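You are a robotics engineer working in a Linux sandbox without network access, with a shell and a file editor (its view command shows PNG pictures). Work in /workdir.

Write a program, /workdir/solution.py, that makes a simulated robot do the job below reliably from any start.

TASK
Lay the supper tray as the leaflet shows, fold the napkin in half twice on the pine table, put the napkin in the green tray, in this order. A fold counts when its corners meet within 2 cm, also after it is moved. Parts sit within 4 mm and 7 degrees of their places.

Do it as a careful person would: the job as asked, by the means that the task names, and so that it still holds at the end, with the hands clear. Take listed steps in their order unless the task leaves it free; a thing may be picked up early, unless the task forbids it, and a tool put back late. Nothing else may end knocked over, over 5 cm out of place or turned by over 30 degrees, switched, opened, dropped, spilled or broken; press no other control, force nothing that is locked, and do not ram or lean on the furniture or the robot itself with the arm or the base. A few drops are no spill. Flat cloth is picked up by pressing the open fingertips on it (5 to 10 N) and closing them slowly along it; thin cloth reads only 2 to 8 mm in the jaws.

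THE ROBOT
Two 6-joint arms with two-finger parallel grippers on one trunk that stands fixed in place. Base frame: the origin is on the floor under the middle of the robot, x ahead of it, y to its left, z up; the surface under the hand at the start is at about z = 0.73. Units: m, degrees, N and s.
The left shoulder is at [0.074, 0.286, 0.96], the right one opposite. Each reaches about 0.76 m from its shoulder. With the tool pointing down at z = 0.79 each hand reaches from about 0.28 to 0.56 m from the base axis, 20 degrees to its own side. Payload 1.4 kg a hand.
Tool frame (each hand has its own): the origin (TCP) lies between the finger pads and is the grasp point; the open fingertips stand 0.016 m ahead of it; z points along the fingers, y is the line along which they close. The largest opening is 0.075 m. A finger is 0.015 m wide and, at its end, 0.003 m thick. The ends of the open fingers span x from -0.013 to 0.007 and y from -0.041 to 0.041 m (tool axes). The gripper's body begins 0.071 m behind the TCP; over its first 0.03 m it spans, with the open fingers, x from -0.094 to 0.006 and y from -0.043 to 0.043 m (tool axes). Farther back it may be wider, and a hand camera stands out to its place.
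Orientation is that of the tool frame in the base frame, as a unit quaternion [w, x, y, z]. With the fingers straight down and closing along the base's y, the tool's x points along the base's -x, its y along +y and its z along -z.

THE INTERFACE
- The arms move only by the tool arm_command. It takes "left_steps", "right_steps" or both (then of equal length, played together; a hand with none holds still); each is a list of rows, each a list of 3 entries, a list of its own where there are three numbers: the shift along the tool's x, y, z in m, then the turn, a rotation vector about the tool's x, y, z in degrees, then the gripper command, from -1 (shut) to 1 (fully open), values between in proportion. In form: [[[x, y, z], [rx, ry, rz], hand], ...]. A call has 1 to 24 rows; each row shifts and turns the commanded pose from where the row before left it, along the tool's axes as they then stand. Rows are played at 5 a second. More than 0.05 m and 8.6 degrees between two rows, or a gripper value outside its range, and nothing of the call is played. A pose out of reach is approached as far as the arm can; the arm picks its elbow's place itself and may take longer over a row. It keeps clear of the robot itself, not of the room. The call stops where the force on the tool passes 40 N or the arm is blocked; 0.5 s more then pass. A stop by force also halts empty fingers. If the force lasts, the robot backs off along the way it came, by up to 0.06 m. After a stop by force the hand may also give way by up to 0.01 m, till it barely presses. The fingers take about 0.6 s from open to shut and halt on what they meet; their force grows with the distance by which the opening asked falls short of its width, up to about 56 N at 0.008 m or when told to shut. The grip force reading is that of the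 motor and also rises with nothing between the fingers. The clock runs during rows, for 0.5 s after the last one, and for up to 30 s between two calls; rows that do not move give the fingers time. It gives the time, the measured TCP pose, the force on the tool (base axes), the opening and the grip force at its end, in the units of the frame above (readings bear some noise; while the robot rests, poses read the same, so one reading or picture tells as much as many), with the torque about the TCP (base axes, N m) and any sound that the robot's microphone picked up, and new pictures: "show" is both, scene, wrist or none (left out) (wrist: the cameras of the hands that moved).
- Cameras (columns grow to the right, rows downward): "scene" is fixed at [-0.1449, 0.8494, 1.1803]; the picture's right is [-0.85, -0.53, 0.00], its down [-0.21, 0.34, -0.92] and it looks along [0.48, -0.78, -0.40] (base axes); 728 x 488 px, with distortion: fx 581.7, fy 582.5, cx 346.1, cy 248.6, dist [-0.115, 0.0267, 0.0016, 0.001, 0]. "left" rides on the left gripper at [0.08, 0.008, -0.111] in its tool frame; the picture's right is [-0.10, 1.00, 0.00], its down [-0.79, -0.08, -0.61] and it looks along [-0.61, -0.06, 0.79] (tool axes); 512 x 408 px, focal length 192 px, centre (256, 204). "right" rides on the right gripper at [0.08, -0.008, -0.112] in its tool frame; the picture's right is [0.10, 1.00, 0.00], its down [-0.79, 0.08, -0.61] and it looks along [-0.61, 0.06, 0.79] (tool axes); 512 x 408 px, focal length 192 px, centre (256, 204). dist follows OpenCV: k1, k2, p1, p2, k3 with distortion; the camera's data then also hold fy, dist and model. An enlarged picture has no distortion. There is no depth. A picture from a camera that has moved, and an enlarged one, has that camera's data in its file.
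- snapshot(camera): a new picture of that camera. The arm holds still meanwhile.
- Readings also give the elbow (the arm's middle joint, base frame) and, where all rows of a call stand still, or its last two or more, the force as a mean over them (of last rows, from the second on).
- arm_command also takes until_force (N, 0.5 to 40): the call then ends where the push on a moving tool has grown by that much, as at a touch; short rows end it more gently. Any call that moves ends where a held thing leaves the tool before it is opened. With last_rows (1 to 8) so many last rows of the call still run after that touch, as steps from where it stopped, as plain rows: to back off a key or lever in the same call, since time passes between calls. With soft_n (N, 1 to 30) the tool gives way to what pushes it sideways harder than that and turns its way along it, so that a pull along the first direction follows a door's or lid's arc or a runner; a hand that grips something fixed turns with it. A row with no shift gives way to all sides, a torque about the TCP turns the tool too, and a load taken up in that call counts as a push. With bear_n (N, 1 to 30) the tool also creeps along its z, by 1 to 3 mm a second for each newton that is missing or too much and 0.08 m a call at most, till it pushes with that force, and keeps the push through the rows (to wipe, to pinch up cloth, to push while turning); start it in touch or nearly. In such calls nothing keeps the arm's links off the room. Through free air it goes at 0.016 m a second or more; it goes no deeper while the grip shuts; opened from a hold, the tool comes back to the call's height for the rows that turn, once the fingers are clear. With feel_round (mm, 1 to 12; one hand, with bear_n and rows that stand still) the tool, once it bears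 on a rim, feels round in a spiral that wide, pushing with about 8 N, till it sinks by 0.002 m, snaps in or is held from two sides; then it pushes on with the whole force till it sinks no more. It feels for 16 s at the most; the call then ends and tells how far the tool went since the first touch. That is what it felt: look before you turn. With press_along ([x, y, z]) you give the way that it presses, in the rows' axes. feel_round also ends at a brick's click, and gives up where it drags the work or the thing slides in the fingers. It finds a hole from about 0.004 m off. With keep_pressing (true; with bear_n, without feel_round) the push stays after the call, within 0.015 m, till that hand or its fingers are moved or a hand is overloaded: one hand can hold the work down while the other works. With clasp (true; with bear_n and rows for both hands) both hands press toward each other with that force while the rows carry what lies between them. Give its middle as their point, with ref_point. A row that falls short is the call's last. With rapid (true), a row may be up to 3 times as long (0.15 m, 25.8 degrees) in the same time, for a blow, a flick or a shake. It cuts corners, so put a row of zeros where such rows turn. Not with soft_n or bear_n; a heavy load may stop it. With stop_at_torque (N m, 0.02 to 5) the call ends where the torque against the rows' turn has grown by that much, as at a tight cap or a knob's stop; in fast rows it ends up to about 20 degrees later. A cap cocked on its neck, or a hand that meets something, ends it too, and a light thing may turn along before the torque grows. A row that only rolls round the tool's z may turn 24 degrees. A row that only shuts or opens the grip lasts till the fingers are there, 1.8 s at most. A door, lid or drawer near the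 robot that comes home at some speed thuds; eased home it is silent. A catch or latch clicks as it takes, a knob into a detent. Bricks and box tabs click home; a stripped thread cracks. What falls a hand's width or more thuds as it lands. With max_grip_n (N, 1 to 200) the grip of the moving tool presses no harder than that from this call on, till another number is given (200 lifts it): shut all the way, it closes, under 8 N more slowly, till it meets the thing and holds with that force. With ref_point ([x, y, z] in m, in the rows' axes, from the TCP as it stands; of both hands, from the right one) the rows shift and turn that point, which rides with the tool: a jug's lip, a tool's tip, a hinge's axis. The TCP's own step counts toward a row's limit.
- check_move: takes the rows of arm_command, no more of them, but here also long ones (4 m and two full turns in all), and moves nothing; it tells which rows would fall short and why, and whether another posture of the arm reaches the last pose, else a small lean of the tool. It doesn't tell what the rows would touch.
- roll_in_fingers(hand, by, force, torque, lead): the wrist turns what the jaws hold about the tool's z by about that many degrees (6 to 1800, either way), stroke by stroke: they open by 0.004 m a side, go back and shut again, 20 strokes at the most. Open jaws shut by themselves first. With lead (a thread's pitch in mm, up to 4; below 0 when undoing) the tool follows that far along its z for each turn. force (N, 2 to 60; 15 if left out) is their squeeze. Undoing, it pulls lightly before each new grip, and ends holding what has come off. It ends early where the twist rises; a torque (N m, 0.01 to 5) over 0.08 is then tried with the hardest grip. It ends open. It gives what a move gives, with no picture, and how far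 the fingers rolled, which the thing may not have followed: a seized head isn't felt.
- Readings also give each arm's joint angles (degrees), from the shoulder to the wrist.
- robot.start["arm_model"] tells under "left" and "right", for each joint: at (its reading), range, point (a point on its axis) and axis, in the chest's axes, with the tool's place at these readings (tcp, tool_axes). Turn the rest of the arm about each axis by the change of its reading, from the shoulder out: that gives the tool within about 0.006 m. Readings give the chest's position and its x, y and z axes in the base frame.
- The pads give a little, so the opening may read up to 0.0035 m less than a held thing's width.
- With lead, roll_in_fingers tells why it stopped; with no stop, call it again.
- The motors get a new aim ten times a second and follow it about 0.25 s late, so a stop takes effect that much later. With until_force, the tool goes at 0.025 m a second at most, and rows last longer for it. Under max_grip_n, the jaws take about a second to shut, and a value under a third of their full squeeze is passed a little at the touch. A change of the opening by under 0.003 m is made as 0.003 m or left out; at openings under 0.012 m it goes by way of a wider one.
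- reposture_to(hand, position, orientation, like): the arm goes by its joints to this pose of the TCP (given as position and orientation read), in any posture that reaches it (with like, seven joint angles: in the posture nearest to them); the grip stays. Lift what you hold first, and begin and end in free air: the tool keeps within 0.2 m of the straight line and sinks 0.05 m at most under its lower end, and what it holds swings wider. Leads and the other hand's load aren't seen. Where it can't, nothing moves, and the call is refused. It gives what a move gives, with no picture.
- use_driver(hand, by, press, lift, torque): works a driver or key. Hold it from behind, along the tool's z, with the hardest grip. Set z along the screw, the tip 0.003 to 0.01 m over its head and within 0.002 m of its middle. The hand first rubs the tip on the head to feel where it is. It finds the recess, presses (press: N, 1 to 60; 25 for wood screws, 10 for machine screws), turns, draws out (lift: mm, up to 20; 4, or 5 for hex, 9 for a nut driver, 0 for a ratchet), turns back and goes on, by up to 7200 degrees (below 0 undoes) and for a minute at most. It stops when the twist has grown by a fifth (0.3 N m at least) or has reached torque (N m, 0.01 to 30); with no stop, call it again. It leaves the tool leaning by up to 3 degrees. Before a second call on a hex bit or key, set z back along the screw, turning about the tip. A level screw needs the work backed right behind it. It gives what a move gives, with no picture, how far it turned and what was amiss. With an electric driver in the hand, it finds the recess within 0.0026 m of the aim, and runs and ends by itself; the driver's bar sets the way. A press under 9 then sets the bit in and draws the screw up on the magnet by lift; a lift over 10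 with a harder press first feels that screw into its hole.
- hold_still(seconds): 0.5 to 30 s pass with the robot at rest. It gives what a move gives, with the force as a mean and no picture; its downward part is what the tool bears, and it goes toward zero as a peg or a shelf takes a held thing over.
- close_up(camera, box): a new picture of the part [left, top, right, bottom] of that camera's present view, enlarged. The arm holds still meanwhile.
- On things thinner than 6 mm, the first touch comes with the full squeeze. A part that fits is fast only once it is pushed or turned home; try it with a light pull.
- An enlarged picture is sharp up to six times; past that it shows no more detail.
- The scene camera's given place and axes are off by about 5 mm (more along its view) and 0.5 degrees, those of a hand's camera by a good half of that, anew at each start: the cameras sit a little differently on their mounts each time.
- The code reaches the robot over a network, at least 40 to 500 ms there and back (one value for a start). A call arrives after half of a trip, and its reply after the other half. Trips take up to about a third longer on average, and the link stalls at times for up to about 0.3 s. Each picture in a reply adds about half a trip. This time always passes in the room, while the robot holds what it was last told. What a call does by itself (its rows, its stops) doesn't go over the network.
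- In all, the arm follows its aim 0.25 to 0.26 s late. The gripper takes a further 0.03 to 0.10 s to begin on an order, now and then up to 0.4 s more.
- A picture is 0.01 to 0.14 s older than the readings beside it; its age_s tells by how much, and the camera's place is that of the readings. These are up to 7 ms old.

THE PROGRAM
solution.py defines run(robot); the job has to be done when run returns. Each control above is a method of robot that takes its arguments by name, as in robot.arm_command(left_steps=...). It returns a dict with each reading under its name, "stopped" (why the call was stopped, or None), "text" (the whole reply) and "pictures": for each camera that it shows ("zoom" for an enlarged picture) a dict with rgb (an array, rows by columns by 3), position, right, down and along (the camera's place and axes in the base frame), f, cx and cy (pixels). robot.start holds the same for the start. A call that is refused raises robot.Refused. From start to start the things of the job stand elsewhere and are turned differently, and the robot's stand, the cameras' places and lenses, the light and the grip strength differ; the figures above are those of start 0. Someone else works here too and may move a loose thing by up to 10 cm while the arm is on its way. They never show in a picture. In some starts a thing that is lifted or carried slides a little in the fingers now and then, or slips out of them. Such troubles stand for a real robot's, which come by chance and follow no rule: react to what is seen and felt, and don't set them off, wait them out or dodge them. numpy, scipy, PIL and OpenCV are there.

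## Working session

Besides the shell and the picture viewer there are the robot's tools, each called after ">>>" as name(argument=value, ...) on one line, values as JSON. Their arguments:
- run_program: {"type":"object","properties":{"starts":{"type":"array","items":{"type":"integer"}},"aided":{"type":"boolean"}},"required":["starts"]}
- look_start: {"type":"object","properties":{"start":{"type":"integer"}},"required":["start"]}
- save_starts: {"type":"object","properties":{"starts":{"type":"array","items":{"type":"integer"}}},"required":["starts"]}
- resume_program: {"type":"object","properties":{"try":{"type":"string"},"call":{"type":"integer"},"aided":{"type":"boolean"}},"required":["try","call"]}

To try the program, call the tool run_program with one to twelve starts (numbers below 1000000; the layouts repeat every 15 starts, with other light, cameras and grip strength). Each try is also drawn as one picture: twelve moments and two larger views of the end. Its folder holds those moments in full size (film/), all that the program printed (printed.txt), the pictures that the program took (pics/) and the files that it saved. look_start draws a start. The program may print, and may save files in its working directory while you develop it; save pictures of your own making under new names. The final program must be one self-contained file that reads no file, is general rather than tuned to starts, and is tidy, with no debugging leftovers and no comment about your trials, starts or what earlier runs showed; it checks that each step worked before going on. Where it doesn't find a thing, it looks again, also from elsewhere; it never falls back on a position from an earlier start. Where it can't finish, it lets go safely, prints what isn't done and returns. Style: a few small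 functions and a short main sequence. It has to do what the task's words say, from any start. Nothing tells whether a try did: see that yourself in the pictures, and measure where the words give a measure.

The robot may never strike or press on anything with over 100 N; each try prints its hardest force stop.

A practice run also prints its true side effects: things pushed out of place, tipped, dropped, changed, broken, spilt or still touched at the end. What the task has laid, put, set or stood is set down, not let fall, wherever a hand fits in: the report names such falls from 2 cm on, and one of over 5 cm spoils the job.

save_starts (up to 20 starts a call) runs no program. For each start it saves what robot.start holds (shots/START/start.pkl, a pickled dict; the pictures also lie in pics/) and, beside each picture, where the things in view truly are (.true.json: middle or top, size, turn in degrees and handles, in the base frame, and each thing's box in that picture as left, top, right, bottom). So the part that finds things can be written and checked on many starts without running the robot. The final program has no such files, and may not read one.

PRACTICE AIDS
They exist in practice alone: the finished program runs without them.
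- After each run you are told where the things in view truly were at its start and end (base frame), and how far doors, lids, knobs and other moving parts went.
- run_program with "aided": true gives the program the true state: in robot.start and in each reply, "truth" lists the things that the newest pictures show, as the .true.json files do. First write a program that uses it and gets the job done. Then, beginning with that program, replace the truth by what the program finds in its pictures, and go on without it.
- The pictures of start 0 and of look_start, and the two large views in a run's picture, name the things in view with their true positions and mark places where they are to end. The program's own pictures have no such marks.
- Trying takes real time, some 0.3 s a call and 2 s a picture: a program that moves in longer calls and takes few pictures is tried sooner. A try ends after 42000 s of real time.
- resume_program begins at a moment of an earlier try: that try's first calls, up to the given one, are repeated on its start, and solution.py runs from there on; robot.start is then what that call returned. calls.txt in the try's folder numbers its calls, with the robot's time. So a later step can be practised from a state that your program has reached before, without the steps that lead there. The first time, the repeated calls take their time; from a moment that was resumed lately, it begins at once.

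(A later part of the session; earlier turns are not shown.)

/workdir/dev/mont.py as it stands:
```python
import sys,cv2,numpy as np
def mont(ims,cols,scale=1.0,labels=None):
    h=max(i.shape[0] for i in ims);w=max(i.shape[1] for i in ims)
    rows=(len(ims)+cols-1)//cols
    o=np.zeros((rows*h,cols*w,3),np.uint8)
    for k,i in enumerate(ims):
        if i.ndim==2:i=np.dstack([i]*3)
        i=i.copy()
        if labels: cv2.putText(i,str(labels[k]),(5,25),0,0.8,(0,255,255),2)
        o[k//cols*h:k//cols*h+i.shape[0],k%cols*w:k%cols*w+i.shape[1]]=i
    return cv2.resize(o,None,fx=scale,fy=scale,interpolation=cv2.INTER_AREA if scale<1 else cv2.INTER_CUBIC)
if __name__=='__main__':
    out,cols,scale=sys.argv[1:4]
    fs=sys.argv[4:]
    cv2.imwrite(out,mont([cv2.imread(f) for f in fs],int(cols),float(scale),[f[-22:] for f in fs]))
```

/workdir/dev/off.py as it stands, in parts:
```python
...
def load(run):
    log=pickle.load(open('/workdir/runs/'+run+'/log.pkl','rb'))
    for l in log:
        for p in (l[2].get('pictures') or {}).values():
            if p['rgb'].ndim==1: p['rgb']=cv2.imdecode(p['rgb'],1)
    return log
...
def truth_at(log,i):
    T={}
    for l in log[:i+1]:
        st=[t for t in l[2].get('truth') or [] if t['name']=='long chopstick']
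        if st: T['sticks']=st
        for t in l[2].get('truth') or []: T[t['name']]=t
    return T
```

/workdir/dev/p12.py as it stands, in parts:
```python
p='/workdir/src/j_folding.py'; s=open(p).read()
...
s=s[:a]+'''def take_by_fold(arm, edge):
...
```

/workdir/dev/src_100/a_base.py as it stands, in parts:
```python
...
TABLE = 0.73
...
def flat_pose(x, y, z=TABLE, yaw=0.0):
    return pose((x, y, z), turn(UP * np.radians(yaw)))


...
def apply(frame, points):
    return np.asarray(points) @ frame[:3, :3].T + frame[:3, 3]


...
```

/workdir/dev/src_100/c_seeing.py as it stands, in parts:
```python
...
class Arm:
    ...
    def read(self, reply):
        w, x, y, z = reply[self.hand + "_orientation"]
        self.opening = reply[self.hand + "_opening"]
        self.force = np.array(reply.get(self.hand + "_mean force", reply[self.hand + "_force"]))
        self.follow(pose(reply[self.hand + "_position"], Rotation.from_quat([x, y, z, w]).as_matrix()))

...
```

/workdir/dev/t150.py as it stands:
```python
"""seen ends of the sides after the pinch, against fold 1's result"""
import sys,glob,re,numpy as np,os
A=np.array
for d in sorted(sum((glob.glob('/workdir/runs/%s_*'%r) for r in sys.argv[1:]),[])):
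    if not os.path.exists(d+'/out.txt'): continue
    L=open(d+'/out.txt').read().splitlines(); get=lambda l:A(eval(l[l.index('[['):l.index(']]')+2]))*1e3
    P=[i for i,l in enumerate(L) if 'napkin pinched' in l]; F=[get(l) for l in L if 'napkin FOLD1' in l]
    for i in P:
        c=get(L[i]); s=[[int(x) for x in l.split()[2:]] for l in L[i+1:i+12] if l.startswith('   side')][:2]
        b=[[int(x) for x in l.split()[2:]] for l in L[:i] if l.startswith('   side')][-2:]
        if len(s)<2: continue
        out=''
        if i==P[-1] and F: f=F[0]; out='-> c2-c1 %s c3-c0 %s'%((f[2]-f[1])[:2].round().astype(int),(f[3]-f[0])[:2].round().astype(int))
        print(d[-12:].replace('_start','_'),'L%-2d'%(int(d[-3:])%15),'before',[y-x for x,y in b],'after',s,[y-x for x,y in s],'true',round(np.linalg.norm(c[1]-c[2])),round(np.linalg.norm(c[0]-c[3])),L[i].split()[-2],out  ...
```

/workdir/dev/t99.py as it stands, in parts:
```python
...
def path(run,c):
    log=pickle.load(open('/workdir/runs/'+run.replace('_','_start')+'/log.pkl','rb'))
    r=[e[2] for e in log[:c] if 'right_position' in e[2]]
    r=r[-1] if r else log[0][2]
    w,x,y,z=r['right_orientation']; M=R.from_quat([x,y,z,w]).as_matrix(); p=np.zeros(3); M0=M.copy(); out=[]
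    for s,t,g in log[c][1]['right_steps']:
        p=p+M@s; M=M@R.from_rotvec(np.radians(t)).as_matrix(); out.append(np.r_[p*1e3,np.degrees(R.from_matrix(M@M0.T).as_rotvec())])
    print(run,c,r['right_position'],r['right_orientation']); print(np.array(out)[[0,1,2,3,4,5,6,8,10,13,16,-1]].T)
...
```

```bash
cd /workdir; grep -n "class Arm" -A130 src/c_seeing.py | head -170; cd dev; python3 t150.py 105 100 098 089 | cut -c1-200
```

```text
3:class Arm:
4-    """One arm with the estimate of its errors."""
5-
6-    # Joint offsets, shift of the base, shift of the tool, shift and turn of the camera.
7-    SIGMA = np.r_[np.radians([0.5, 1, 1, 4, 3, 4]), [0.02] * 3, [0.006] * 3, [0.003] * 3, [0.005] * 3]
8-    # What those leave unexplained; it changes as the joints move.
9-    SLACK = np.array([0.0012] * 3 + [0.004] * 3)
10-
11-    def __init__(self, robot, hand, estimate):
12-        start = robot.start
13-        self.robot, self.hand, self.estimate, self.slack = robot, hand, estimate, hand + " slack"
14-        self.chain = Chain(start["arm_model"][hand], np.array(start["chest position"]))
15-        self.joints, self.side = self.chain.home, 1 if hand == "left" else -1
16-        estimate.reset(hand, 0.0, self.SIGMA)
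17-        estimate.reset(self.slack, 0.0, self.SLACK)
18-        self.read(start)
19-        self.aim, self.asked, self.load = self.reading, self.opening, 0.0
20-        self.mount = np.linalg.inv(self.reading) @ camera_reading(start["pictures"][hand])
21-        self.gains = colour_gains(start["pictures"][hand]["rgb"])
22-        self.anchor()
23-
24-    def anchor(self):
25-        """Take in that the fingertips lie within some millimetres of their reading."""
26-        def residuals(mean):
27-            return (self.tool(mean=mean) - self.reading)[:3, 3] / 0.007
28-        self.estimate.update(residuals, [self.hand], 9)
29-
30-    def read(self, reply):
31-        w, x, y, z = reply[self.hand + "_orientation"]
32-        self.opening = reply[self.hand + "_opening"]
33-        self.force = np.array(reply.get(self.hand + "_mean force", reply[self.hand + "_force"]))
34-        self.follow(pose(reply[self.hand + "_position"], Rotation.from_quat([x, y, z, w]).as_matrix()))
35-
36-    def follow(self, reading):
37-        joints = self.chain.inverse(reading, self.joints)[0]
38-        kept = np.exp(-np.linalg.norm(joints - self.joints))
39-        self.estimate.fade(self.slack, kept, self.SLACK * np.sqrt(1 - kept ** 2))
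40-        self.reading, self.joints = reading, joints
41-
42-    def tool(self, joints=None, mean=None):
43-        errors, slack = self.estimate.get(self.hand, mean), self.estimate.get(self.slack, mean)
44-        frame = self.chain.forward((self.joints if joints is None else joints) + errors[:6])[0]
45-        return pose(apply(frame, errors[9:12]) + errors[6:9] + slack[:3], turn(slack[3:]) @ frame[:3, :3])
46-
47-    def camera_in_tool(self, mean=None):
48-        errors = self.estimate.get(self.hand, mean)
49-        return pose(self.mount[:3, 3] + errors[12:15], turn(errors[15:]) @ self.mount[:3, :3])
50-
51-    def joints_for(self, target):
52-        """The joint readings at which the tool truly has this pose, and the distance left over."""
53-        errors, slack = self.estimate.get(self.hand), self.estimate.get(self.slack)
54-        rotation = turn(-slack[3:]) @ target[:3, :3]
55-        position = target[:3, 3] - slack[:3] - errors[6:9] - rotation @ errors[9:12]
56-        joints, miss = self.chain.inverse(pose(position, rotation), self.chain.home)
57-        return joints - errors[:6], miss
58-
59-    def reading_for(self, target):
60-        joints = self.joints_for(target)[0]
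61-        return self.chain.forward(joints)[0] @ np.linalg.inv(self.tool(joints)) @ target
62-
63-    def bend(self, joints):
64-        """The elbow's angle, less a margin for how far the wrist truly lies from where it reads."""
65-        shift = np.r_[self.estimate.get(self.hand)[6:9], 0, 0, 0]
66-        change = np.linalg.pinv(self.chain.forward(joints)[1])[2] @ shift
67-        return joints[2] + min(0.75 * change, -0.5 * change)
68-
69-    def room(self, target):
70-        """Degrees left to the nearest joint limit, or to a stretched elbow; below 0 out of reach."""
71-        joints, miss = self.joints_for(target)
72-        if miss > 1e-3:
73-            return -90.0
74-        low, high = self.chain.limits.T
75-        return np.degrees(min(*(joints - low), *(high - joints), 2 * (self.bend(joints) - STRETCHED)))
76-
77-    def nearer(self, target, by):
78-        return shifted(target, by * unit((self.chain.points[0] - target[:3, 3]) * (1, 1, 0)))
79-
80-    def check_reach(self, target):
81-        if self.room(target) < 0 and self.room(self.nearer(target, 0.012)) < 0:
82-            raise Failed("a pose is out of reach")
83-
84-    def drawn_in(self, reading):
85-        """This reading, or one nearer to the shoulder if it would stretch the elbow."""
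86-        for _ in range(20):
87-            if self.bend(self.chain.inverse(reading, self.joints)[0]) > STRETCHED - 0.02:
88-                break
89-            reading = self.nearer(reading, 0.004)
90-        return reading
91-
92-
93-def camera_reading(picture):
94-    axes = np.c_[picture["right"], picture["down"], picture["along"]]
95-    return pose(picture["position"], turn(turn_of(axes)))
96-
97-
98-def hues(rgb):
99-    """How far each pixel tends to yellow rather than blue, and to red rather than green."""
100-    r, g, b = np.moveaxis(np.log(rgb + 6), -1, 0)
101-    return g - b, r - 1.45 * g + 0.45 * b
102-
103-
104-def colour_gains(rgb):
105-    """The gains that take a camera's colour cast and dimness out of a picture of the pine table."""
106-    rgb, gains = cv2.blur(np.float32(rgb), (3, 3)), np.ones(3)
107-    for _ in range(3):
108-        warm, tint = hues(rgb * gains)
109-        woody = (rgb[..., 0] > 45) & (rgb[..., 0] < 250) & (np.abs(tint - PINE_TINT) < 0.17) & (warm > 0.25)
110-        if woody.mean() > 0.02:
111-            excess = np.median(warm[woody]) - PINE_WARMTH
112-            gains *= np.exp([PINE_TINT - np.median(tint[woody]) - 0.45 * excess, 0, excess])
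113-            gains *= max(1, PINE_LIGHT / np.median(rgb[woody, 1])) / gains[1]
114-    return np.float32(gains)
115-
116-
117-class View:
118-    """A picture from a hand's camera. It is to be used before that hand moves on."""
119-
120-    def __init__(self, arm, picture):
121-        arm.follow(camera_reading(picture) @ np.linalg.inv(arm.mount))
122-        self.arm, self.f, self.centre = arm, picture["f"], np.array([picture["cx"], picture["cy"]]) - 0.5
123-        self.rgb = cv2.GaussianBlur(picture["rgb"] * arm.gains, (0, 0), 0.7)
124-
125-    def camera(self, mean=None):
126-        return self.arm.tool(mean=mean) @ self.arm.camera_in_tool(mean)
127-
128-    def pixels(self, points, camera=None):
129-        local = apply(np.linalg.inv(self.camera() if camera is None else camera), points)
130-        return self.f * local[..., :2] / np.maximum(local[..., 2:], 1e-3) + self.centre
131-
132-    def on_plane(self, pixels, z):
133-        camera = self.camera()
089_335 L5  before [322, 326] after [[-144, 138], [-145, 137]] [282, 282] true 286 280 0.747 -> c2-c1 [-6  6] c3-c0 [-3  7]
089_336 L6  before [314, 321] after [[-49, 144], [-145, 139]] [193, 284] true 287 277 0.755 -> c2-c1 [-3  8] c3-c0 [-3  9]
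089_337 L7  before [323, 327] after [[-147, 145], [-145, 140]] [292, 285] true 287 280 0.748 -> c2-c1 [-5  4] c3-c0 [-6  6]
089_338 L8  before [320, 322] after [[-146, 142], [-145, 140]] [288, 285] true 287 281 0.749 -> c2-c1 [-5  9] c3-c0 [1 8]
089_339 L9  before [323, 322] after [[-148, 142], [-143, 140]] [290, 283] true 285 282 0.746 -> c2-c1 [-3  7] c3-c0 [-5 11]
089_340 L10 before [325, 321] after [[-86, 139], [-147, 136]] [225, 283] true 290 281 0.748 -> c2-c1 [-7  7] c3-c0 [-3 10]
089_341 L11 before [320, 324] after [[-146, 143], [-146, 142]] [289, 288] true 287 283 0.749 -> c2-c1 [-6  6] c3-c0 [-6  6]
089_342 L12 before [322, 322] after [[-147, 143], [-147, 139]] [290, 286] true 288 281 0.752 -> c2-c1 [-2  9] c3-c0 [1 9]
089_343 L13 before [322, 323] after [[-146, 142], [-145, 140]] [288, 285] true 286 279 0.748 -> c2-c1 [-5  7] c3-c0 [0 7]
089_344 L14 before [328, 324] after [[-148, 144], [-146, 139]] [292, 285] true 287 283 0.749 -> c2-c1 [-2  6] c3-c0 [-4  7]
089_345 L0  before [326, 324] after [[-148, 144], [-143, 142]] [292, 285] true 287 280 0.747 -> c2-c1 [1 6] c3-c0 [-2  8]
089_346 L1  before [322, 326] after [[-144, 145], [-147, 141]] [289, 288] true 286 280 0.75 -> c2-c1 [-6  8] c3-c0 [1 8]
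098_347 L2  before [323, 326] after [[-147, 140], [-145, 139]] [287, 284] true 284 278 0.752 -> c2-c1 [-15   7] c3-c0 [-6  9]
098_348 L3  before [322, 322] after [[-143, 143], [-145, 141]] [286, 286] true 283 281 0.755 -> c2-c1 [-17  16] c3-c0 [-2 16]
098_349 L4  before [332, 321] after [[-155, 144], [-146, 138]] [299, 284] true 281 281 0.75 -> c2-c1 [-11   3] c3-c0 [-3 12]
098_350 L5  before [321, 324] after [[-144, 138], [-147, 137]] [282, 284] true 285 282 0.75 -> c2-c1 [-7  8] c3-c0 [-1  7]
098_351 L6  before [330, 317] after [[-71, 140], [-146, 140]] [211, 286] true 280 276 0.754 -> c2-c1 [-2  6] c3-c0 [-5  6]
098_353 L8  before [322, 323] after [[-146, 142], [-146, 138]] [288, 284] true 286 280 0.747 -> c2-c1 [-3  7] c3-c0 [-3  6]
098_355 L10 before [321, 323] after [[-81, 150], [-147, 136]] [231, 283] true 286 282 0.752 rejected
098_355 L10 before [326, 322] after [[-73, 140], [-152, 138]] [213, 290] true 286 283 0.751 -> c2-c1 [-10   5] c3-c0 [-1  9]
098_357 L12 before [320, 324] after [[-148, 144], [-145, 141]] [292, 286] true 287 281 0.748 -> c2-c1 [-3  7] c3-c0 [-4  7]
098_362 L2  before [321, 327] after [[-147, 141], [-141, 134]] [288, 275] true 285 265 0.75 -> c2-c1 [-7 10] c3-c0 [ 3 13]
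098_363 L3  before [324, 322] after [[-147, 145], [-145, 141]] [292, 286] true 287 280 0.749 -> c2-c1 [-4  8] c3-c0 [-4  8]
098_364 L4  before [323, 329] after [[-149, 144], [-149, 138]] [293, 287] true 282 279 0.753 -> c2-c1 [-6  2] c3-c0 [-1  6]
098_379 L4  before [324, 330] after [[-114, 145], [-149, 140]] [259, 289] true 245 283 0.754 -> c2-c1 [-16   8] c3-c0 [-2 16]
100_395 L5  before [320, 324] after [[-146, 140], [-145, 140]] [286, 285] true 286 282 0.752 -> c2-c1 [-6  8] c3-c0 [-4  8]
100_396 L6  before [328, 321] after [[-142, 142], [-144, 139]] [284, 283] true 280 274 0.749 -> c2-c1 [-2  6] c3-c0 [-5  6]
100_397 L7  before [324, 323] after [[-147, 143], [-143, 139]] [290, 282] true 285 281 0.747 -> c2-c1 [-4  5] c3-c0 [-5  6]
100_398 L8  before [320, 323] after [[-147, 143], [-144, 141]] [290, 285] true 287 281 0.747 -> c2-c1 [-4  6] c3-c0 [-2  7]
100_399 L9  before [325, 323] after [[-147, 141], [-144, 138]] [288, 282] true 284 281 0.753 -> c2-c1 [-2  5] c3-c0 [-2  6]
100_400 L10 before [322, 321] after [[-87, 142], [-146, 137]] [229, 283] true 287 282 0.751 -> c2-c1 [-1  7] c3-c0 [-1  7]
100_401 L11 before [319, 325] after [[-145, 143], [-144, 140]] [288, 284] true 285 280 0.747 -> c2-c1 [-3  6] c3-c0 [0 6]
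100_402 L12 before [322, 324] after [[-145, 145], [-147, 141]] [290, 288] true 285 281 0.748 -> c2-c1 [0 5] c3-c0 [-5  6]
100_403 L13 before [320, 321] after [[-149, 142], [-145, 140]] [291, 285] true 287 281 0.748 -> c2-c1 [-3  7] c3-c0 [-3  7]
100_404 L14 before [331, 321] after [[-148, 148], [-146, 139]] [296, 285] true 288 283 0.747 -> c2-c1 [-7  7] c3-c0 [-2  8]
100_405 L0  before [325, 325] after [[-147, 143], [-145, 141]] [290, 286] true 285 282 0.749 -> c2-c1 [2 6] c3-c0 [-3  6]
100_406 L1  before [322, 324] after [[-147, 140], [-144, 142]] [287, 286] true 283 282 0.752 -> c2-c1 [-7  9] c3-c0 [-4  8]
105_422 L2  before [322, 325] after [[-132, 137], [-144, 140]] [269, 284] true 263 284 0.759 -> c2-c1 [-47  12] c3-c0 [-4 21]
105_427 L7  before [323, 322] after [[-145, 145], [-146, 141]] [290, 287] true 283 282 0.747 -> c2-c1 [-5  4] c3-c0 [-6  5]
105_432 L12 before [327, 325] after [[-148, 144], [-147, 140]] [292, 287] true 288 281 0.748 -> c2-c1 [-3  7] c3-c0 [-5  7]
105_433 L13 before [318, 322] after [[-145, 141], [-145, 139]] [286, 284] true 285 279 0.747 -> c2-c1 [-2  7] c3-c0 [1 8]
105_434 L14 before [325, 322] after [[-148, 144], [-143, 137]] [292, 280] true 288 280 0.75 -> c2-c1 [-6  7] c3-c0 [-3  7]
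105_435 L0  before [327, 327] after [[-149, 143], [-145, 142]] [292, 287] true 287 284 0.752 -> c2-c1 [0 6] c3-c0 [-2  6]
105_436 L1  before [318, 325] after [[-144, 144], [-145, 141]] [288, 286] true 285 281 0.751 -> c2-c1 [-6  8] c3-c0 [-2  7]
105_437 L2  before [323, 323] after [[-148, 142], [-143, 141]] [290, 284] true 286 277 0.751 -> c2-c1 [1 3] c3-c0 [-3  2]
105_439 L4  before [317, 321] after [[-149, 144], [-146, 143]] [293, 289] true 285 276 0.749 -> c2-c1 [-1  2] c3-c0 [-6  6]
105_440 L5  before [322, 324] after [[-144, 140], [-145, 139]] [284, 284] true 287 280 0.746 -> c2-c1 [-8  6] c3-c0 [-5  7]
105_442 L7  before [324, 320] after [[-146, 144], [-146, 140]] [290, 286] true 285 282 0.747 -> c2-c1 [-1  6] c3-c0 [-2  7]
105_457 L7  before [322, 325] after [[-147, 142], [-146, 141]] [289, 287] true 285 282 0.75 -> c2-c1 [-7  6] c3-c0 [-6  8]
```

```bash
cd /workdir; grep -n "squeeze" -B12 -A14 runs/105_start457/out.txt | cut -c1-220 | head -90; ls dev/t1[2-5]*.py; head -3 dev/t12[6-9].py dev/t13*.py | grep -i -B1 "stick\|squeeze"
```

```text
415-#205 snapshot {'camera': 'right'}
416-   fit r tray 80 68 68 0.09 arm [-0.2 -0.3  0.4] [ 0.  0. -0.] at [ 0.3844 -0.2864  0.73  ] [0.  0.  0.3]
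417-#206 t=283.9   r3 [ 0.33  -0.288  0.777] F[-0.5, -0.3, 0.1] o=33.7 g=0
418-   steer [-0.3  0.5  0.9]
419-#207 t=285.2   r2 [ 0.33  -0.288  0.768] F[-0.6, 0.0, 0.3] o=33.7 g=0
420-   steer [ 0.3  1.  -0.4]
421-#208 t=286.3   r1 [ 0.329 -0.289  0.764] F[-0.3, -0.8, -0.7] o=33.7 g=0
422-   steer [-1.1 -0.3 -0. ]
423-#209 t=287.3   r1 [ 0.328 -0.289  0.764] F[0.3, 0.2, 0.2] o=33.7 g=0
424-   steer [-1.4 -0.9 -0.5]
425-#210 t=288.4   r1 [ 0.331 -0.289  0.763] F[-1.0, -0.1, -0.2] o=33.7 g=0
426-   steer [ 0.8 -0.2 -1.1]
427:   NOTE squeeze 8.5 0.8
428-#211 t=289.9   r3 [ 0.331 -0.289  0.763] F[0.1, 0.9, -0.1] o=16.8 g=0
429-#212 close_up {'camera': 'right', 'box': [126, 70, 386, 278]}
430-#213 t=291.8   r2 [ 0.332 -0.289  0.763] F[0.4, -0.6, 0.5] o=29.7 g=0
431-#214 t=294.2   r8 [ 0.328 -0.289  0.812] F[-0.1, 0.1, -0.9] o=29.7 g=0
432-   steer [-1.9 -0.2 -1.7]
433-   way 0 0.5 0.0 0.012
434-#216 t=297.7   r11 [ 0.396 -0.29   0.907] F[1.6, 0.9, 0.0] o=74.6 g=0
435-#217 snapshot {'camera': 'right'}
436-   fit r tray 104 98 98 0.11 arm [ 0.1  1.1 -0.4] [ 0.  -0.1  0. ] at [ 0.3844 -0.2864  0.73  ] [0.  0.  0.3]
437-   fit r green tray 52 52 52 0.1 arm [-0.2 -0.6  0.1] [ 0.2 -0.   0.1] at [0.4768 0.3031 0.73  ] [-0.   0.   1.2]
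438-#218 close_up {'camera': 'right', 'box': [255, 126, 352, 214]}
439-   fit r rice bowl 42 42 42 0.06 arm [ 0.  0. -0.] [ 0. -0. -0.] at [ 0.4047 -0.21    0.7359] [0.5 0.2 0.4]
440-#219 close_up {'camera': 'right', 'box': [205, 101, 272, 168]}
441-   fit r relish dish 48 48 48 0.02 arm [ 0. -0. -0.] [ 0.  0. -0.] at [ 0.4131 -0.3035  0.7363] [ 0.4 -0.1  0.4]
dev/t120.py
dev/t121.py
dev/t122.py
dev/t123.py
dev/t124.py
dev/t125.py
dev/t126.py
dev/t127.py
dev/t128.py
dev/t129.py
dev/t130.py
dev/t131.py
dev/t132.py
dev/t140.py
dev/t141.py
dev/t142.py
dev/t143.py
dev/t144.py
dev/t145.py
dev/t146.py
dev/t147.py
dev/t148.py
dev/t149.py
dev/t150.py
==> dev/t131.py <==
# held-stick bias with old / new tray model
```

```bash
cd /workdir; sed -n 340,414p runs/105_start457/out.txt | cut -c1-200; sed -n 441,475p runs/105_start457/out.txt | cut -c1-200; grep -h "NOTE squeeze" runs/09[89]_*/out.txt runs/10[05]_*/out.txt | tr '\n' ';'
```

```text
   fit r tray 59 56 56 0.09 arm [0.1 0.2 0.2] [ 0. -0.  0.] at [ 0.3844 -0.2864  0.73  ] [0.  0.  0.4]
#165 close_up {'camera': 'right', 'box': [230, 7, 296, 259]}
   fit r first chopstick 72 72 72 0.08 arm [ 0.  -0.   0.1] [0. 0. 0.] at [ 0.3245 -0.2881  0.7528] [-0.6  0.   0.3]
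   fit r first chopstick 24 24 24 0.0 arm [0. 0. 0.] [0. 0. 0.] at [ 0.3245 -0.2881  0.7528] [-0.6  0.   0.3]
   off first chopstick [ 1.  -1.2 -0.2] 0.6
   way 0 0.5 0.0 0.012
#167 t=237.1   r11 [ 0.29  -0.041  0.932] F[-0.9, -2.5, -1.6] o=74.9 g=0
#168 snapshot {'camera': 'right'}
   fit r tray 24 24 24 0.1 arm [ 0.1 -1.   0.2] [-0.1 -0.  -0.1] at [ 0.3844 -0.2864  0.73  ] [0.  0.  0.4]
   spot second chopstick [ 0.517  0.328  0.004 -2.   ]
#169 close_up {'camera': 'right', 'box': [194, 70, 296, 190]}
   fit r second chopstick 88 88 75 0.28 arm [ 0.   0.1 -0.1] [-0.  0.  0.] at [0.3266 0.0046 0.7471] [ 0.3 -0.  -2.8]
   fit r second chopstick 24 24 24 0.33 arm [-0.  0.  0.] [-0.  0. -0.] at [0.3267 0.0046 0.747 ] [ 0.3 -0.  -2.8]
   off second chopstick [ -5.9 291.4  -6. ] 0.3
#170 t=243.8   r2 [ 0.29  -0.041  0.932] F[-0.2, 0.5, -0.6] o=17.8 g=0
   plan second chopstick 1.63 tilt 0 spins 0 0
   way 0 0.5 0.0 0.012
#174 t=247.4   r8 [ 0.331 -0.006  0.814] F[-0.6, -0.3, 1.1] o=17.8 g=0
#175 snapshot {'camera': 'right'}
#176 close_up {'camera': 'right', 'box': [232, 6, 298, 252]}
   fit r second chopstick 88 88 88 0.08 arm [-0.   0.  -0.6] [-0.  0. -0.] at [0.326  0.0051 0.7475] [ 0.4 -0.  -2.7]
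   fit r second chopstick 24 24 24 0.0 arm [-0.  0. -0.] [ 0. -0. -0.] at [0.326  0.0051 0.7475] [ 0.4 -0.  -2.7]
#177 t=250.2   r4 [ 0.326 -0.005  0.791] F[-0.4, 0.0, 0.9] o=17.8 g=0
   steer [-2.4  1.3 -0.1]
#178 close_up {'camera': 'right', 'box': [226, 0, 298, 266]}
   fit r second chopstick 88 88 88 0.08 arm [-0.   0.  -0.1] [-0.  0. -0.] at [0.326  0.0052 0.7476] [ 0.1 -0.  -2.7]
   fit r second chopstick 24 24 24 0.0 arm [0. 0. 0.] [ 0. -0. -0.] at [0.326  0.0052 0.7476] [ 0.1 -0.  -2.7]
#179 t=252.2   r3 [ 0.327 -0.004  0.773] F[-0.3, 0.1, 0.6] o=17.8 g=0
   steer [-0.9  2.2 -0.6]
#180 t=253.5   r2 [ 0.328 -0.005  0.762] F[-0.8, -0.6, 0.7] o=17.8 g=0
   steer [-0.3  1.1  0.2]
#181 snapshot {'camera': 'right'}
   ERR second chopstick est-true [-1.6  2.   0.6] true-place [ -5. 290.  -6.] tilt 0.1 0 yaw -3.1 87.0
#182 t=257.3 {'max_grip_n': 30}  r4 [ 0.327 -0.006  0.76 ] F[-0.8, -0.6, 0.1] o=5.6 g=32
   way 0.026 0.25 0.0 0.012
#184 t=259.3   r4 [ 0.325 -0.009  0.78 ] F[-0.1, 0.3, -0.2] o=5.6 g=31
#185 t=263.4   r16 [ 0.335 -0.3    0.789] F[-0.2, -0.7, -0.5] o=5.6 g=31
#186 snapshot {'camera': 'right'}
   fit r tray 59 54 54 0.02 arm [-0.4  1.2  0.6] [-0.  0.  0.] at [ 0.3844 -0.2864  0.73  ] [0.  0.  0.4]
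#187 close_up {'camera': 'right', 'box': [224, 0, 314, 290]}
   fit r second chopstick 49 49 49 0.08 arm [-0.   0.1 -0. ] [ 0. -0. -0.] at [ 0.3349 -0.2863  0.7789] [-0.8 -0.3  0.7]
   fit r second chopstick 24 24 24 0.0 arm [ 0. -0. -0.] [ 0. -0. -0.] at [ 0.3349 -0.2863  0.7789] [-0.8 -0.3  0.7]
   ERR second chopstick est-true [ 0.6  0.4 -0.1] true-place [ 0.  0. 26.] tilt 0.8 0 yaw 0.3 91.0
#188 t=265.5   r1 [ 0.336 -0.299  0.787] F[-0.4, 1.1, 0.4] o=5.6 g=31
   steer [0.9 2.1 3.7]
#189 t=266.7   r2 [ 0.335 -0.302  0.777] F[0.0, 0.3, 1.4] o=5.6 g=30
   steer [ 0.2 -1.2 -0.8]
#190 snapshot {'camera': 'right'}
   fit r tray 59 53 53 0.08 arm [0.  0.1 0.1] [-0. -0.  0.] at [ 0.3844 -0.2864  0.73  ] [0.  0.  0.3]
#191 close_up {'camera': 'right', 'box': [221, 0, 314, 291]}
   fit r second chopstick 49 49 49 0.05 arm [ 0. -0. -0.] [ 0.  0. -0.] at [ 0.3354 -0.2879  0.7685] [-0.1 -0.9  0.3]
   fit r second chopstick 24 24 24 0.04 arm [ 0.  0. -0.] [ 0. -0. -0.] at [ 0.3354 -0.2879  0.7685] [-0.1 -0.9  0.3]
   ERR second chopstick est-true [ 1.  -0.2  0.5] true-place [ 0. -1. 15.] tilt 0.9 1 yaw -0.0 90.0
#192 t=268.9   r1 [ 0.331 -0.302  0.772] F[-0.2, 0.1, 0.9] o=5.6 g=31
   steer [-3.4 -0.2 -0.9]
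#193 t=269.9   r1 [ 0.337 -0.303  0.769] F[-1.1, 0.5, 1.5] o=5.6 g=31
   steer [ 2.  -1.1 -0.1]
#194 t=271.0   r1 [ 0.336 -0.301  0.765] F[0.1, -0.2, -0.4] o=5.6 g=31
   steer [ 0.9  0.3 -0.1]
#195 t=272.0   r1 [ 0.335 -0.302  0.763] F[1.4, 0.3, 1.3] o=5.6 g=31
   steer [ 0.5 -0.   1.1]
#196 snapshot {'camera': 'right'}
   ERR second chopstick est-true [ 1.   0.8 14.5] true-place [ 0. -2.  1.] tilt 0.9 1 yaw -0.0 90.0
#197 t=274.0   r2 [ 0.334 -0.302  0.762] F[-0.5, 0.2, 0.5] o=9.6 g=0
#198 t=276.4   r8 [ 0.333 -0.302  0.81 ] F[1.4, 0.6, -0.9] o=9.6 g=0
   steer [-1.2 -0.4 -1.4]
#199 snapshot {'camera': 'right'}
   fit r tray 63 57 57 0.09 arm [ 0.3 -0.1  0.1] [-0. -0.  0.] at [ 0.3844 -0.2864  0.73  ] [0.  0.  0.3]
#200 close_up {'camera': 'right', 'box': [226, 3, 292, 257]}
   fit r second chopstick 70 70 70 0.07 arm [ 0. -0.  0.] [0. 0. 0.] at [ 0.333  -0.2888  0.7529] [-0.4  0.  -0.3]
   fit r second chopstick 24 24 24 0.0 arm [-0.  0. -0.] [-0. -0. -0.] at [ 0.333  -0.2888  0.7529] [-0.4  0.  -0.3]
   off second chopstick [-1.4 -2.1 -0.1] 0.4
#201 t=279.2   r2 [ 0.333 -0.301  0.81 ] F[0.2, -1.3, -0.4] o=33.7 g=0
   way 0 0.5 0.0 0.012
#204 t=281.8   r5 [ 0.331 -0.288  0.795] F[1.5, 0.5, -1.1] o=33.7 g=0
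   fit r relish dish 48 48 48 0.02 arm [ 0. -0. -0.] [ 0.  0. -0.] at [ 0.4131 -0.3035  0.7363] [ 0.4 -0.1  0.4]
#220 close_up {'camera': 'right', 'box': [131, 65, 220, 150]}
   fit r tea cup 77 77 77 0.18 arm [ 0. -0. -0.] [ 0. -0.  0.] at [ 0.4138 -0.3784  0.7353] [0.4 0.5 0.4]
#221 close_up {'camera': 'right', 'box': [185, 0, 368, 139]}
   fit r first chopstick 88 88 88 0.31 arm [0.1 0.  0.2] [-0.  0.  0.] at [ 0.326  -0.2876  0.752 ] [-0.4  0.  -0.9]
   fit r first chopstick 24 24 24 0.08 arm [ 0. -0. -0.] [ 0.  0. -0.] at [ 0.326  -0.2877  0.752 ] [-0.4  0.  -0.9]
#222 close_up {'camera': 'right', 'box': [181, 0, 361, 146]}
   fit r second chopstick 88 88 85 0.21 arm [0.1 0.  0.1] [-0.  0. -0.] at [ 0.3338 -0.2887  0.7522] [-0.3  0.   0. ]
   fit r second chopstick 24 24 24 0.08 arm [-0.  0.  0.] [-0. -0.  0.] at [ 0.3338 -0.2887  0.7522] [-0.3  0.   0. ]
   off rice bowl [-1.7 -1.7  1.1] 0.6
   off relish dish [-1.4  0.7  1.5] 0.4
   off tea cup [-1.2  1.8  0.6] 0.7
   off first chopstick [ 2.6 -0.9 -0.9] 0.3
   off second chopstick [-0.6 -2.  -0.8] 0.3
FINAL   ERR rice bowl est-true [-0.1 -0.9  1.3] true-place [-1.5 -1.  -0.2] tilt 0.6 0 yaw -0.0 -167.0
FINAL   ERR relish dish est-true [-0.5 -0.3  1.8] true-place [-1.   1.  -0.2] tilt 0.4 0 yaw -0.0 63.0
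FINAL   ERR tea cup est-true [ 0.1 -0.4  0.3] true-place [-1.   2.   0.3] tilt 0.7 0 yaw 0.0 7.0
FINAL   ERR first chopstick est-true [-1.4  0.1  0.1] true-place [ 4. -1. -1.] tilt 0.3 90 yaw -1.2 89.0
FINAL   ERR second chopstick est-true [ 0.4 -0.  -0.8] true-place [-1. -2.  0.] tilt 0.3 0 yaw -0.3 89.0

   NOTE strip [ 0.206 -0.138] 11
#223 t=304.6 {'show': 'wrist'}  l10 [0.365 0.156 1.025] F[-0.5, 0.4, -0.9] o=74.6 g=0 r10 [ 0.367 -0.137  1.026] F[-0.6, -0.4, -0.5] o=74.6 g=0
   fit r tray 57 54 54 0.12 arm [ 0.2 -0.3  0.2] [-0.2 -0.   0. ] at [ 0.3844 -0.2864  0.73  ] [0.  0.  0.4]
   fit r green tray 52 52 52 0.01 arm [-0.3 -0.5  0.6] [ 0.1 -0.   0. ] at [0.4768 0.303  0.73  ] [-0.   0.   1.2]
   fit l green tray 52 52 52 0.0 arm [-0.  -0.1 -0. ] [-0. -0.  0.] at [0.4767 0.303  0.73  ] [-0.   0.   1.2]
   fit l tray 75 73 72 0.11 arm [-0.4  0.2  0.8] [-0.1  0.  -0. ] at [ 0.3844 -0.2864  0.73  ] [0.  0.  0.4]
   corners [[682, 183], [363, 192], [358, -135], [677, -144]] [1, 1, 1, 1]
  napkin seen [[0.681, -0.147, 0.731], [0.684, 0.177, 0.731], [0.365, 0.187, 0.731], [0.36, -0.134, 0.731]] 0.733 1.0
   NOTE spread [ 0. -8.  1.] gain 10 slack 1 [0, 2] 
   reaching left 0 1
   reaching right 0 1
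#224 t=309.6 {'show': 'wrist'}  l15 [0.529 0.164 0.801] F[0.1, 0.4, 0.6] o=48.8 g=0 r15 [ 0.52  -0.118  0.8  ] F[2.2, -0.1, 0.9] o=50.5 g=0
   fit l green tray 39 39 39 0.09 arm [-0.7  1.5 -0.6] [-0.1 -0.  -0.2] at [0.4771 0.303  0.73  ] [-0.   0.   1.2]
   fit r tray 17 17 17 0.1 arm [ 1.2 -0.6 -0.5] [ 0.  -0.1  0.1] at [ 0.3844 -0.2864  0.73  ] [0.  0.  0.3]
   side left -165 157
   NOTE squeeze 11.5 0.8;   NOTE squeeze 11.5 0.9;   NOTE squeeze 11.5 1.0;   NOTE squeeze 11.1 0.7;   NOTE squeeze 11.5 0.1;   NOTE squeeze 10.6 0.0;   NOTE squeeze 11.5 0.7;   NOTE squeeze 11.5 0.8;   NOTE squeeze 8.7 0.2;   NOTE squeeze 7.7 0.0;   NOTE squeeze 11.5 1.0;   NOTE squeeze 8.7 0.7;   NOTE squeeze 11.5 0.9;   NOTE squeeze 11.5 0.6;   NOTE squeeze 9.8 0.0;   NOTE squeeze 9.3 0.1;   NOTE squeeze 11.0 0.2;   NOTE squeeze 10.2 0.1;   NOTE squeeze 8.3 0.2;   NOTE squeeze 7.5 0.7;   NOTE squeeze 11.0 0.1;   NOTE squeeze 11.0 0.5;   NOTE squeeze 11.0 0.2;   NOTE squeeze 11.0 0.3;   NOTE squeeze 11.0 0.7;   NOTE squeeze 11.0 0.7;   NOTE squeeze 11.0 0.4;   NOTE squeeze 11.0 0.3;   NOTE squeeze 10.1 0.1;   NOTE squeeze 11.0 0.9;   NOTE squeeze 11.0 0.9;   NOTE squeeze 11.0 0.6;   NOTE squeeze 11.0 0.8;   NOTE squeeze 11.0 0.2;   NOTE squeeze 10.1 0.7;   NOTE squeeze 11.0 0.7;   NOTE squeeze 10.7 0.6;   NOTE squeeze 11.0 0.0;   NOTE squeeze 9.5 0.8;   NOTE squeeze 10.6 0.1;   NOTE squeeze 11.0 0.5;   NOTE squeeze 10.8 0.5;   NOTE squeeze 10.6 0.6;   NOTE squeeze 11.0 0.4;   NOTE squeeze 10.7 0.0;   NOTE squeeze 9.3 0.6;   NOTE squeeze 11.0 0.9;   NOTE squeeze 11.0 0.5;   NOTE squeeze 11.0 0.3;   NOTE squeeze 9.8 1.5;   NOTE squeeze 11.0 0.5;   NOTE squeeze 11.0 0.1;   NOTE squeeze 8.5 0.8;
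```

```bash
cd /workdir/dev; cat t132.py | head -30; ls ../runs/105_start457; grep -n "def TRACE" -A60 harness.py 2>/dev/null | head -120; ls *.py | grep -v "^t[0-9]\|^e[0-9]\|^p[0-9]"
```

```text
# top view and vessel set-down: bias with old / new tray model
from off import *
import off,re,glob
VERB[0]=False
new_edges=list(EDGES['tray']); new_unhidden=unhidden; old_edges=new_edges[:10]
def old_unhidden(view,name):
    estimate, clear = view.arm.estimate, view.open_pixels()
    def distance(thing): return np.linalg.norm(estimate.get(thing)[:2] - view.camera()[:2, 3])
    for other in VESSELS.keys() & estimate.slots.keys() - {name}:
        outline = view.pixels(apply(estimate.where(other), BODIES[other]))
        if np.abs(outline).max() < 1e4 and (name not in VESSELS or distance(other) < distance(name) + 0.03):
            cv2.fillConvexPoly(clear, cv2.convexHull(np.int32(outline)), 0)
    return clear
class Stop(Exception): pass
def run_both(f):
    out=[]
    for ed,un in((old_edges,old_unhidden),(new_edges,new_unhidden)):
        EDGES['tray']=ed; off.unhidden=un; out.append(f())
    return out
R={}; shares=[]
for d in sorted(glob.glob('/workdir/runs/*_start*')):
    run=d.split('/')[-1]
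    if run[:3] not in sys.argv[1:]: continue
    t=open(d+'/out.txt').read()
    if 'FINAL' not in t: continue
    log=load(run); pre=t[:t.index('FINAL')]; i=int(re.findall(r'#(\d+) snapshot',pre)[-1]); j=int(re.findall(r'#(\d+) close_up',pre)[-1])
    def truth(name,k):
        T=truth_at(log,k); tr=T['supper tray']; W=np.linalg.inv(flat_pose(*tr['centre'][:2],TABLE,tr['yaw']+90))
        if name in VESSELS: return apply(W,T[name]['centre'])
        return sorted((apply(W,s['centre']) for s in T['sticks']),key=lambda p:p[0])[STICKS.index(name)]
calls.txt
film
film.png
log.pkl
out.txt
pics
printed.txt
solution.py
build.py
cal1.py
cal2.py
cal3.py
cal4.py
cal5.py
cl.py
cl2.py
cl3.py
col.py
cs.py
dev1.py
ed.py
final_103.py
final_104.py
flat.py
head.py
k1.py
k2.py
k3.py
keys.py
lastp.py
lay.py
lib0.py
mont.py
moved.py
nap.py
near.py
off.py
reg.py
s121.py
seq.py
seq2.py
show.py
show2.py
t.py
tips.py
top.py
tr.py
v.py
worst.py
```

```bash
cd /workdir/dev; grep -n "def truth_at" -A22 off.py; cat > t151.py <<'E'
# true and estimated stick offsets before / after each squeeze
from off import *
import re,glob
for d in sorted(glob.glob('/workdir/runs/*_start*')):
    run=d.split('/')[-1]
    if run[:3] not in sys.argv[1:] or not os.path.exists(d+'/log.pkl'): continue
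    t=open(d+'/out.txt').read()
    if 'NOTE squeeze' not in t: continue
    log=load(run)
    def truth(k):
        T=truth_at(log,k); tr=T['supper tray']; W=np.linalg.inv(flat_pose(*tr['centre'][:2],TABLE,tr['yaw']+90))
        S=sorted((apply(W,s['centre']) for s in T['sticks']),key=lambda p:p[0])
        return ' '.join('(%4.1f %4.1f)'%tuple((s[:2]-(x,0))*1e3) for s,x in zip(S,(-.0615,-.0505)))
    for m in re.finditer(r'NOTE squeeze (\S+) (\S+)',t):
        pre,post=t[:m.start()],t[m.end():]
        i=int(re.findall(r'#(\d+) snapshot',pre)[-1]); j=int(re.findall(r'#(\d+) snapshot',post)[0])
        e0=[re.findall(r'off %s chopstick \[\s*(\S+)\s+(\S+)'%n,pre)[-1] for n in('first','second')]
        e1=[re.findall(r'off %s chopstick \[\s*(\S+)\s+(\S+)'%n,post)[0] for n in('first','second')]
        try: print(run.replace('start',''),m.groups(),'true',truth(i),'->',truth(j),' est',[float(e[0]) for e in e0],'->',[float(e[0]) for e in e1])
        except Exception as e: print(run,e)
E
python3 t151.py 098 100 105
```

```text
44:def truth_at(log,i):
45-    T={}
46-    for l in log[:i+1]:
47-        st=[t for t in l[2].get('truth') or [] if t['name']=='long chopstick']
48-        if st: T['sticks']=st
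49-        for t in l[2].get('truth') or []: T[t['name']]=t
50-    return TTraceback (most recent call last):
  File "/workdir/dev/t151.py", line 6, in <module>
    if run[:3] not in sys.argv[1:] or not os.path.exists(d+'/log.pkl'): continue
                                          ^^
NameError: name 'os' is not defined. Did you forget to import 'os'?
```

```bash
cd /workdir/dev; sed -i 's/import re,glob/import re,glob,os/' t151.py; python3 t151.py 098 100 105
```

```text
098_347 ('11.5', '0.8') true (-3.5  0.0) ( 0.5  0.0) -> ( 0.5  0.0) ( 0.5  0.0)  est [-1.5, 1.0] -> [1.4, 0.6]
098_348 ('11.5', '0.9') true (-4.5  0.0) (-0.5 -1.0) -> ( 0.5  0.0) (-0.5 -1.0)  est [-1.0, -0.0] -> [1.8, -0.3]
098_349 ('11.5', '1.0') true (-3.5 -1.0) (-1.5 -1.0) -> ( 2.5 -1.0) (-1.5 -1.0)  est [-2.8, -1.7] -> [2.2, -1.2]
098_350 ('11.1', '0.7') true (-3.5 -1.0) (-1.5  1.0) -> (-0.5 -1.0) (-1.5  1.0)  est [-0.6, -1.0] -> [1.1, -0.4]
098_351 ('11.5', '0.1') true (-3.5  1.0) (-0.5  0.0) -> ( 0.5  1.0) (-0.5  0.0)  est [-1.9, -0.6] -> [0.7, -1.4]
098_353 ('10.6', '0.0') true (-4.5 -1.0) (-0.5 -1.0) -> ( 0.5 -1.0) (-0.5 -1.0)  est [0.7, -0.1] -> [1.2, -1.1]
098_355 ('11.5', '0.7') true (-3.5 -1.0) ( 0.5 -2.0) -> (-0.5 -1.0) (-0.5 -2.0)  est [-0.3, 1.1] -> [-0.6, -0.4]
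098_357 ('11.5', '0.8') true (-3.5 -1.0) ( 0.5 -1.0) -> (-0.5 -1.0) (-0.5 -1.0)  est [-0.2, 0.3] -> [-0.3, -0.2]
098_362 ('8.7', '0.2') true (-4.5  0.0) (-1.5 -1.0) -> ( 3.5  0.0) (-1.5 -1.0)  est [1.5, -1.3] -> [3.4, -0.4]
098_362 ('7.7', '0.0') true ( 3.5  0.0) (-1.5 -1.0) -> ( 1.5  0.0) (-2.5 -1.0)  est [3.4, -0.4] -> [1.9, -1.8]
098_363 ('11.5', '1.0') true (-3.5  1.0) (-0.5  1.0) -> ( 1.5  1.0) (-0.5  1.0)  est [-1.4, -0.5] -> [2.9, 0.1]
098_363 ('8.7', '0.7') true ( 1.5  1.0) (-0.5  1.0) -> ( 1.5  1.0) (-3.5  1.0)  est [2.9, 0.1] -> [1.9, -2.3]
098_364 ('11.5', '0.9') true (-3.5  1.0) (-1.5  1.0) -> ( 1.5  1.0) (-1.5  1.0)  est [-2.3, -1.1] -> [1.5, -1.4]
098_379 ('11.5', '0.6') true (-3.5  0.0) (-1.5  0.0) -> ( 1.5  0.0) (-1.5  0.0)  est [-2.2, -1.7] -> [1.9, -1.8]
100_395 ('11.0', '0.9') true (-3.5  1.0) ( 1.5  1.0) -> ( 0.5  1.0) ( 1.5  1.0)  est [-0.2, 1.4] -> [0.1, 0.7]
100_396 ('11.0', '0.9') true (-3.5 -1.0) (-0.5 -1.0) -> ( 0.5 -1.0) (-0.5 -1.0)  est [-1.6, -0.6] -> [0.0, -0.8]
100_397 ('11.0', '0.6') true (-3.5 -1.0) ( 2.5  1.0) -> ( 0.5 -1.0) ( 1.5  1.0)  est [-0.8, 2.2] -> [-0.4, 1.4]
100_398 ('11.0', '0.8') true (-3.5  0.0) ( 0.5  1.0) -> ( 0.5  0.0) ( 0.5  1.0)  est [-1.1, 0.9] -> [1.1, 0.8]
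100_399 ('11.0', '0.2') true (-3.5 -1.0) ( 0.5  0.0) -> ( 2.5 -1.0) ( 0.5  0.0)  est [-1.0, 0.1] -> [1.8, -0.0]
100_400 ('10.1', '0.7') true (-4.5 -2.0) (-1.5 -1.0) -> ( 2.5 -2.0) (-1.5 -1.0)  est [-0.4, -1.2] -> [2.1, -1.5]
100_401 ('11.0', '0.7') true (-3.5  1.0) (-0.5  0.0) -> (-0.5  1.0) (-0.5  0.0)  est [-0.6, -0.5] -> [-0.8, -0.7]
100_402 ('10.7', '0.6') true (-3.5 -1.0) (-0.5  0.0) -> ( 1.5 -1.0) (-0.5  0.0)  est [-0.1, -0.4] -> [1.2, -0.6]
100_403 ('11.0', '0.0') true (-4.5  1.0) (-0.5  0.0) -> (-0.5  1.0) (-0.5  0.0)  est [-1.4, -0.5] -> [-0.6, -1.4]
100_404 ('9.5', '0.8') true (-3.5  0.0) (-0.5 -1.0) -> ( 0.5  0.0) (-0.5 -1.0)  est [1.2, -0.3] -> [1.9, 0.6]
100_405 ('10.6', '0.1') true (-3.5  0.0) ( 0.5  0.0) -> ( 1.5  0.0) ( 0.5  0.0)  est [1.2, 0.8] -> [0.9, 0.2]
100_406 ('11.0', '0.5') true (-3.5 -1.0) ( 0.5 -1.0) -> (-1.5 -1.0) (-0.5 -1.0)  est [-1.2, -0.2] -> [-0.5, 0.5]
105_422 ('10.8', '0.5') true (-2.5 -1.0) ( 1.5  0.0) -> ( 1.5 -1.0) ( 1.5  0.0)  est [1.7, 1.4] -> [1.8, 1.1]
105_427 ('10.6', '0.6') true (-3.5 -2.0) (-0.5 -1.0) -> ( 1.5 -2.0) (-0.5 -1.0)  est [-0.5, -0.9] -> [1.2, -0.5]
105_432 ('11.0', '0.4') true (-3.5  0.0) (-0.5  0.0) -> (-2.5  0.0) (-1.5  0.0)  est [-2.3, -0.7] -> [-2.1, -1.5]
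105_433 ('10.7', '0.0') true (-4.5 -1.0) (-0.5  0.0) -> ( 2.5 -1.0) (-0.5  0.0)  est [-0.0, -0.3] -> [2.0, -0.7]
105_434 ('9.3', '0.6') true (-3.5 -2.0) (-0.5  0.0) -> ( 2.5 -2.0) ( 0.5  0.0)  est [1.3, -0.4] -> [2.5, -0.1]
105_435 ('11.0', '0.9') true (-3.5  0.0) (-0.5  1.0) -> (-0.5  0.0) (-0.5  1.0)  est [-1.1, -0.8] -> [-1.0, -1.4]
105_436 ('11.0', '0.5') true (-4.5  1.0) (-0.5  0.0) -> ( 1.5  1.0) (-0.5  0.0)  est [-0.9, 0.7] -> [1.3, -0.6]
105_437 ('11.0', '0.3') true (-3.5  1.0) (-1.5  0.0) -> (-0.5  1.0) (-1.5  0.0)  est [-2.4, -1.0] -> [-1.1, -1.5]
105_439 ('9.8', '1.5') true (-3.5  0.0) (-1.5 -1.0) -> ( 0.5  0.0) (-1.5 -1.0)  est [-0.4, -1.5] -> [0.5, -1.4]
105_440 ('11.0', '0.5') true (-3.5  0.0) (-2.5 -1.0) -> (-1.5  0.0) (-2.5 -1.0)  est [-2.6, -1.7] -> [-0.8, -1.8]
105_442 ('11.0', '0.1') true (-3.5  0.0) (-1.5 -1.0) -> (-0.5  0.0) (-1.5 -1.0)  est [-1.9, -1.1] -> [-1.1, -1.6]
105_457 ('8.5', '0.8') true (-3.5 -1.0) (-1.5 -2.0) -> ( 4.5 -1.0) (-0.5 -2.0)  est [1.0, -1.4] -> [2.6, -0.6]
```

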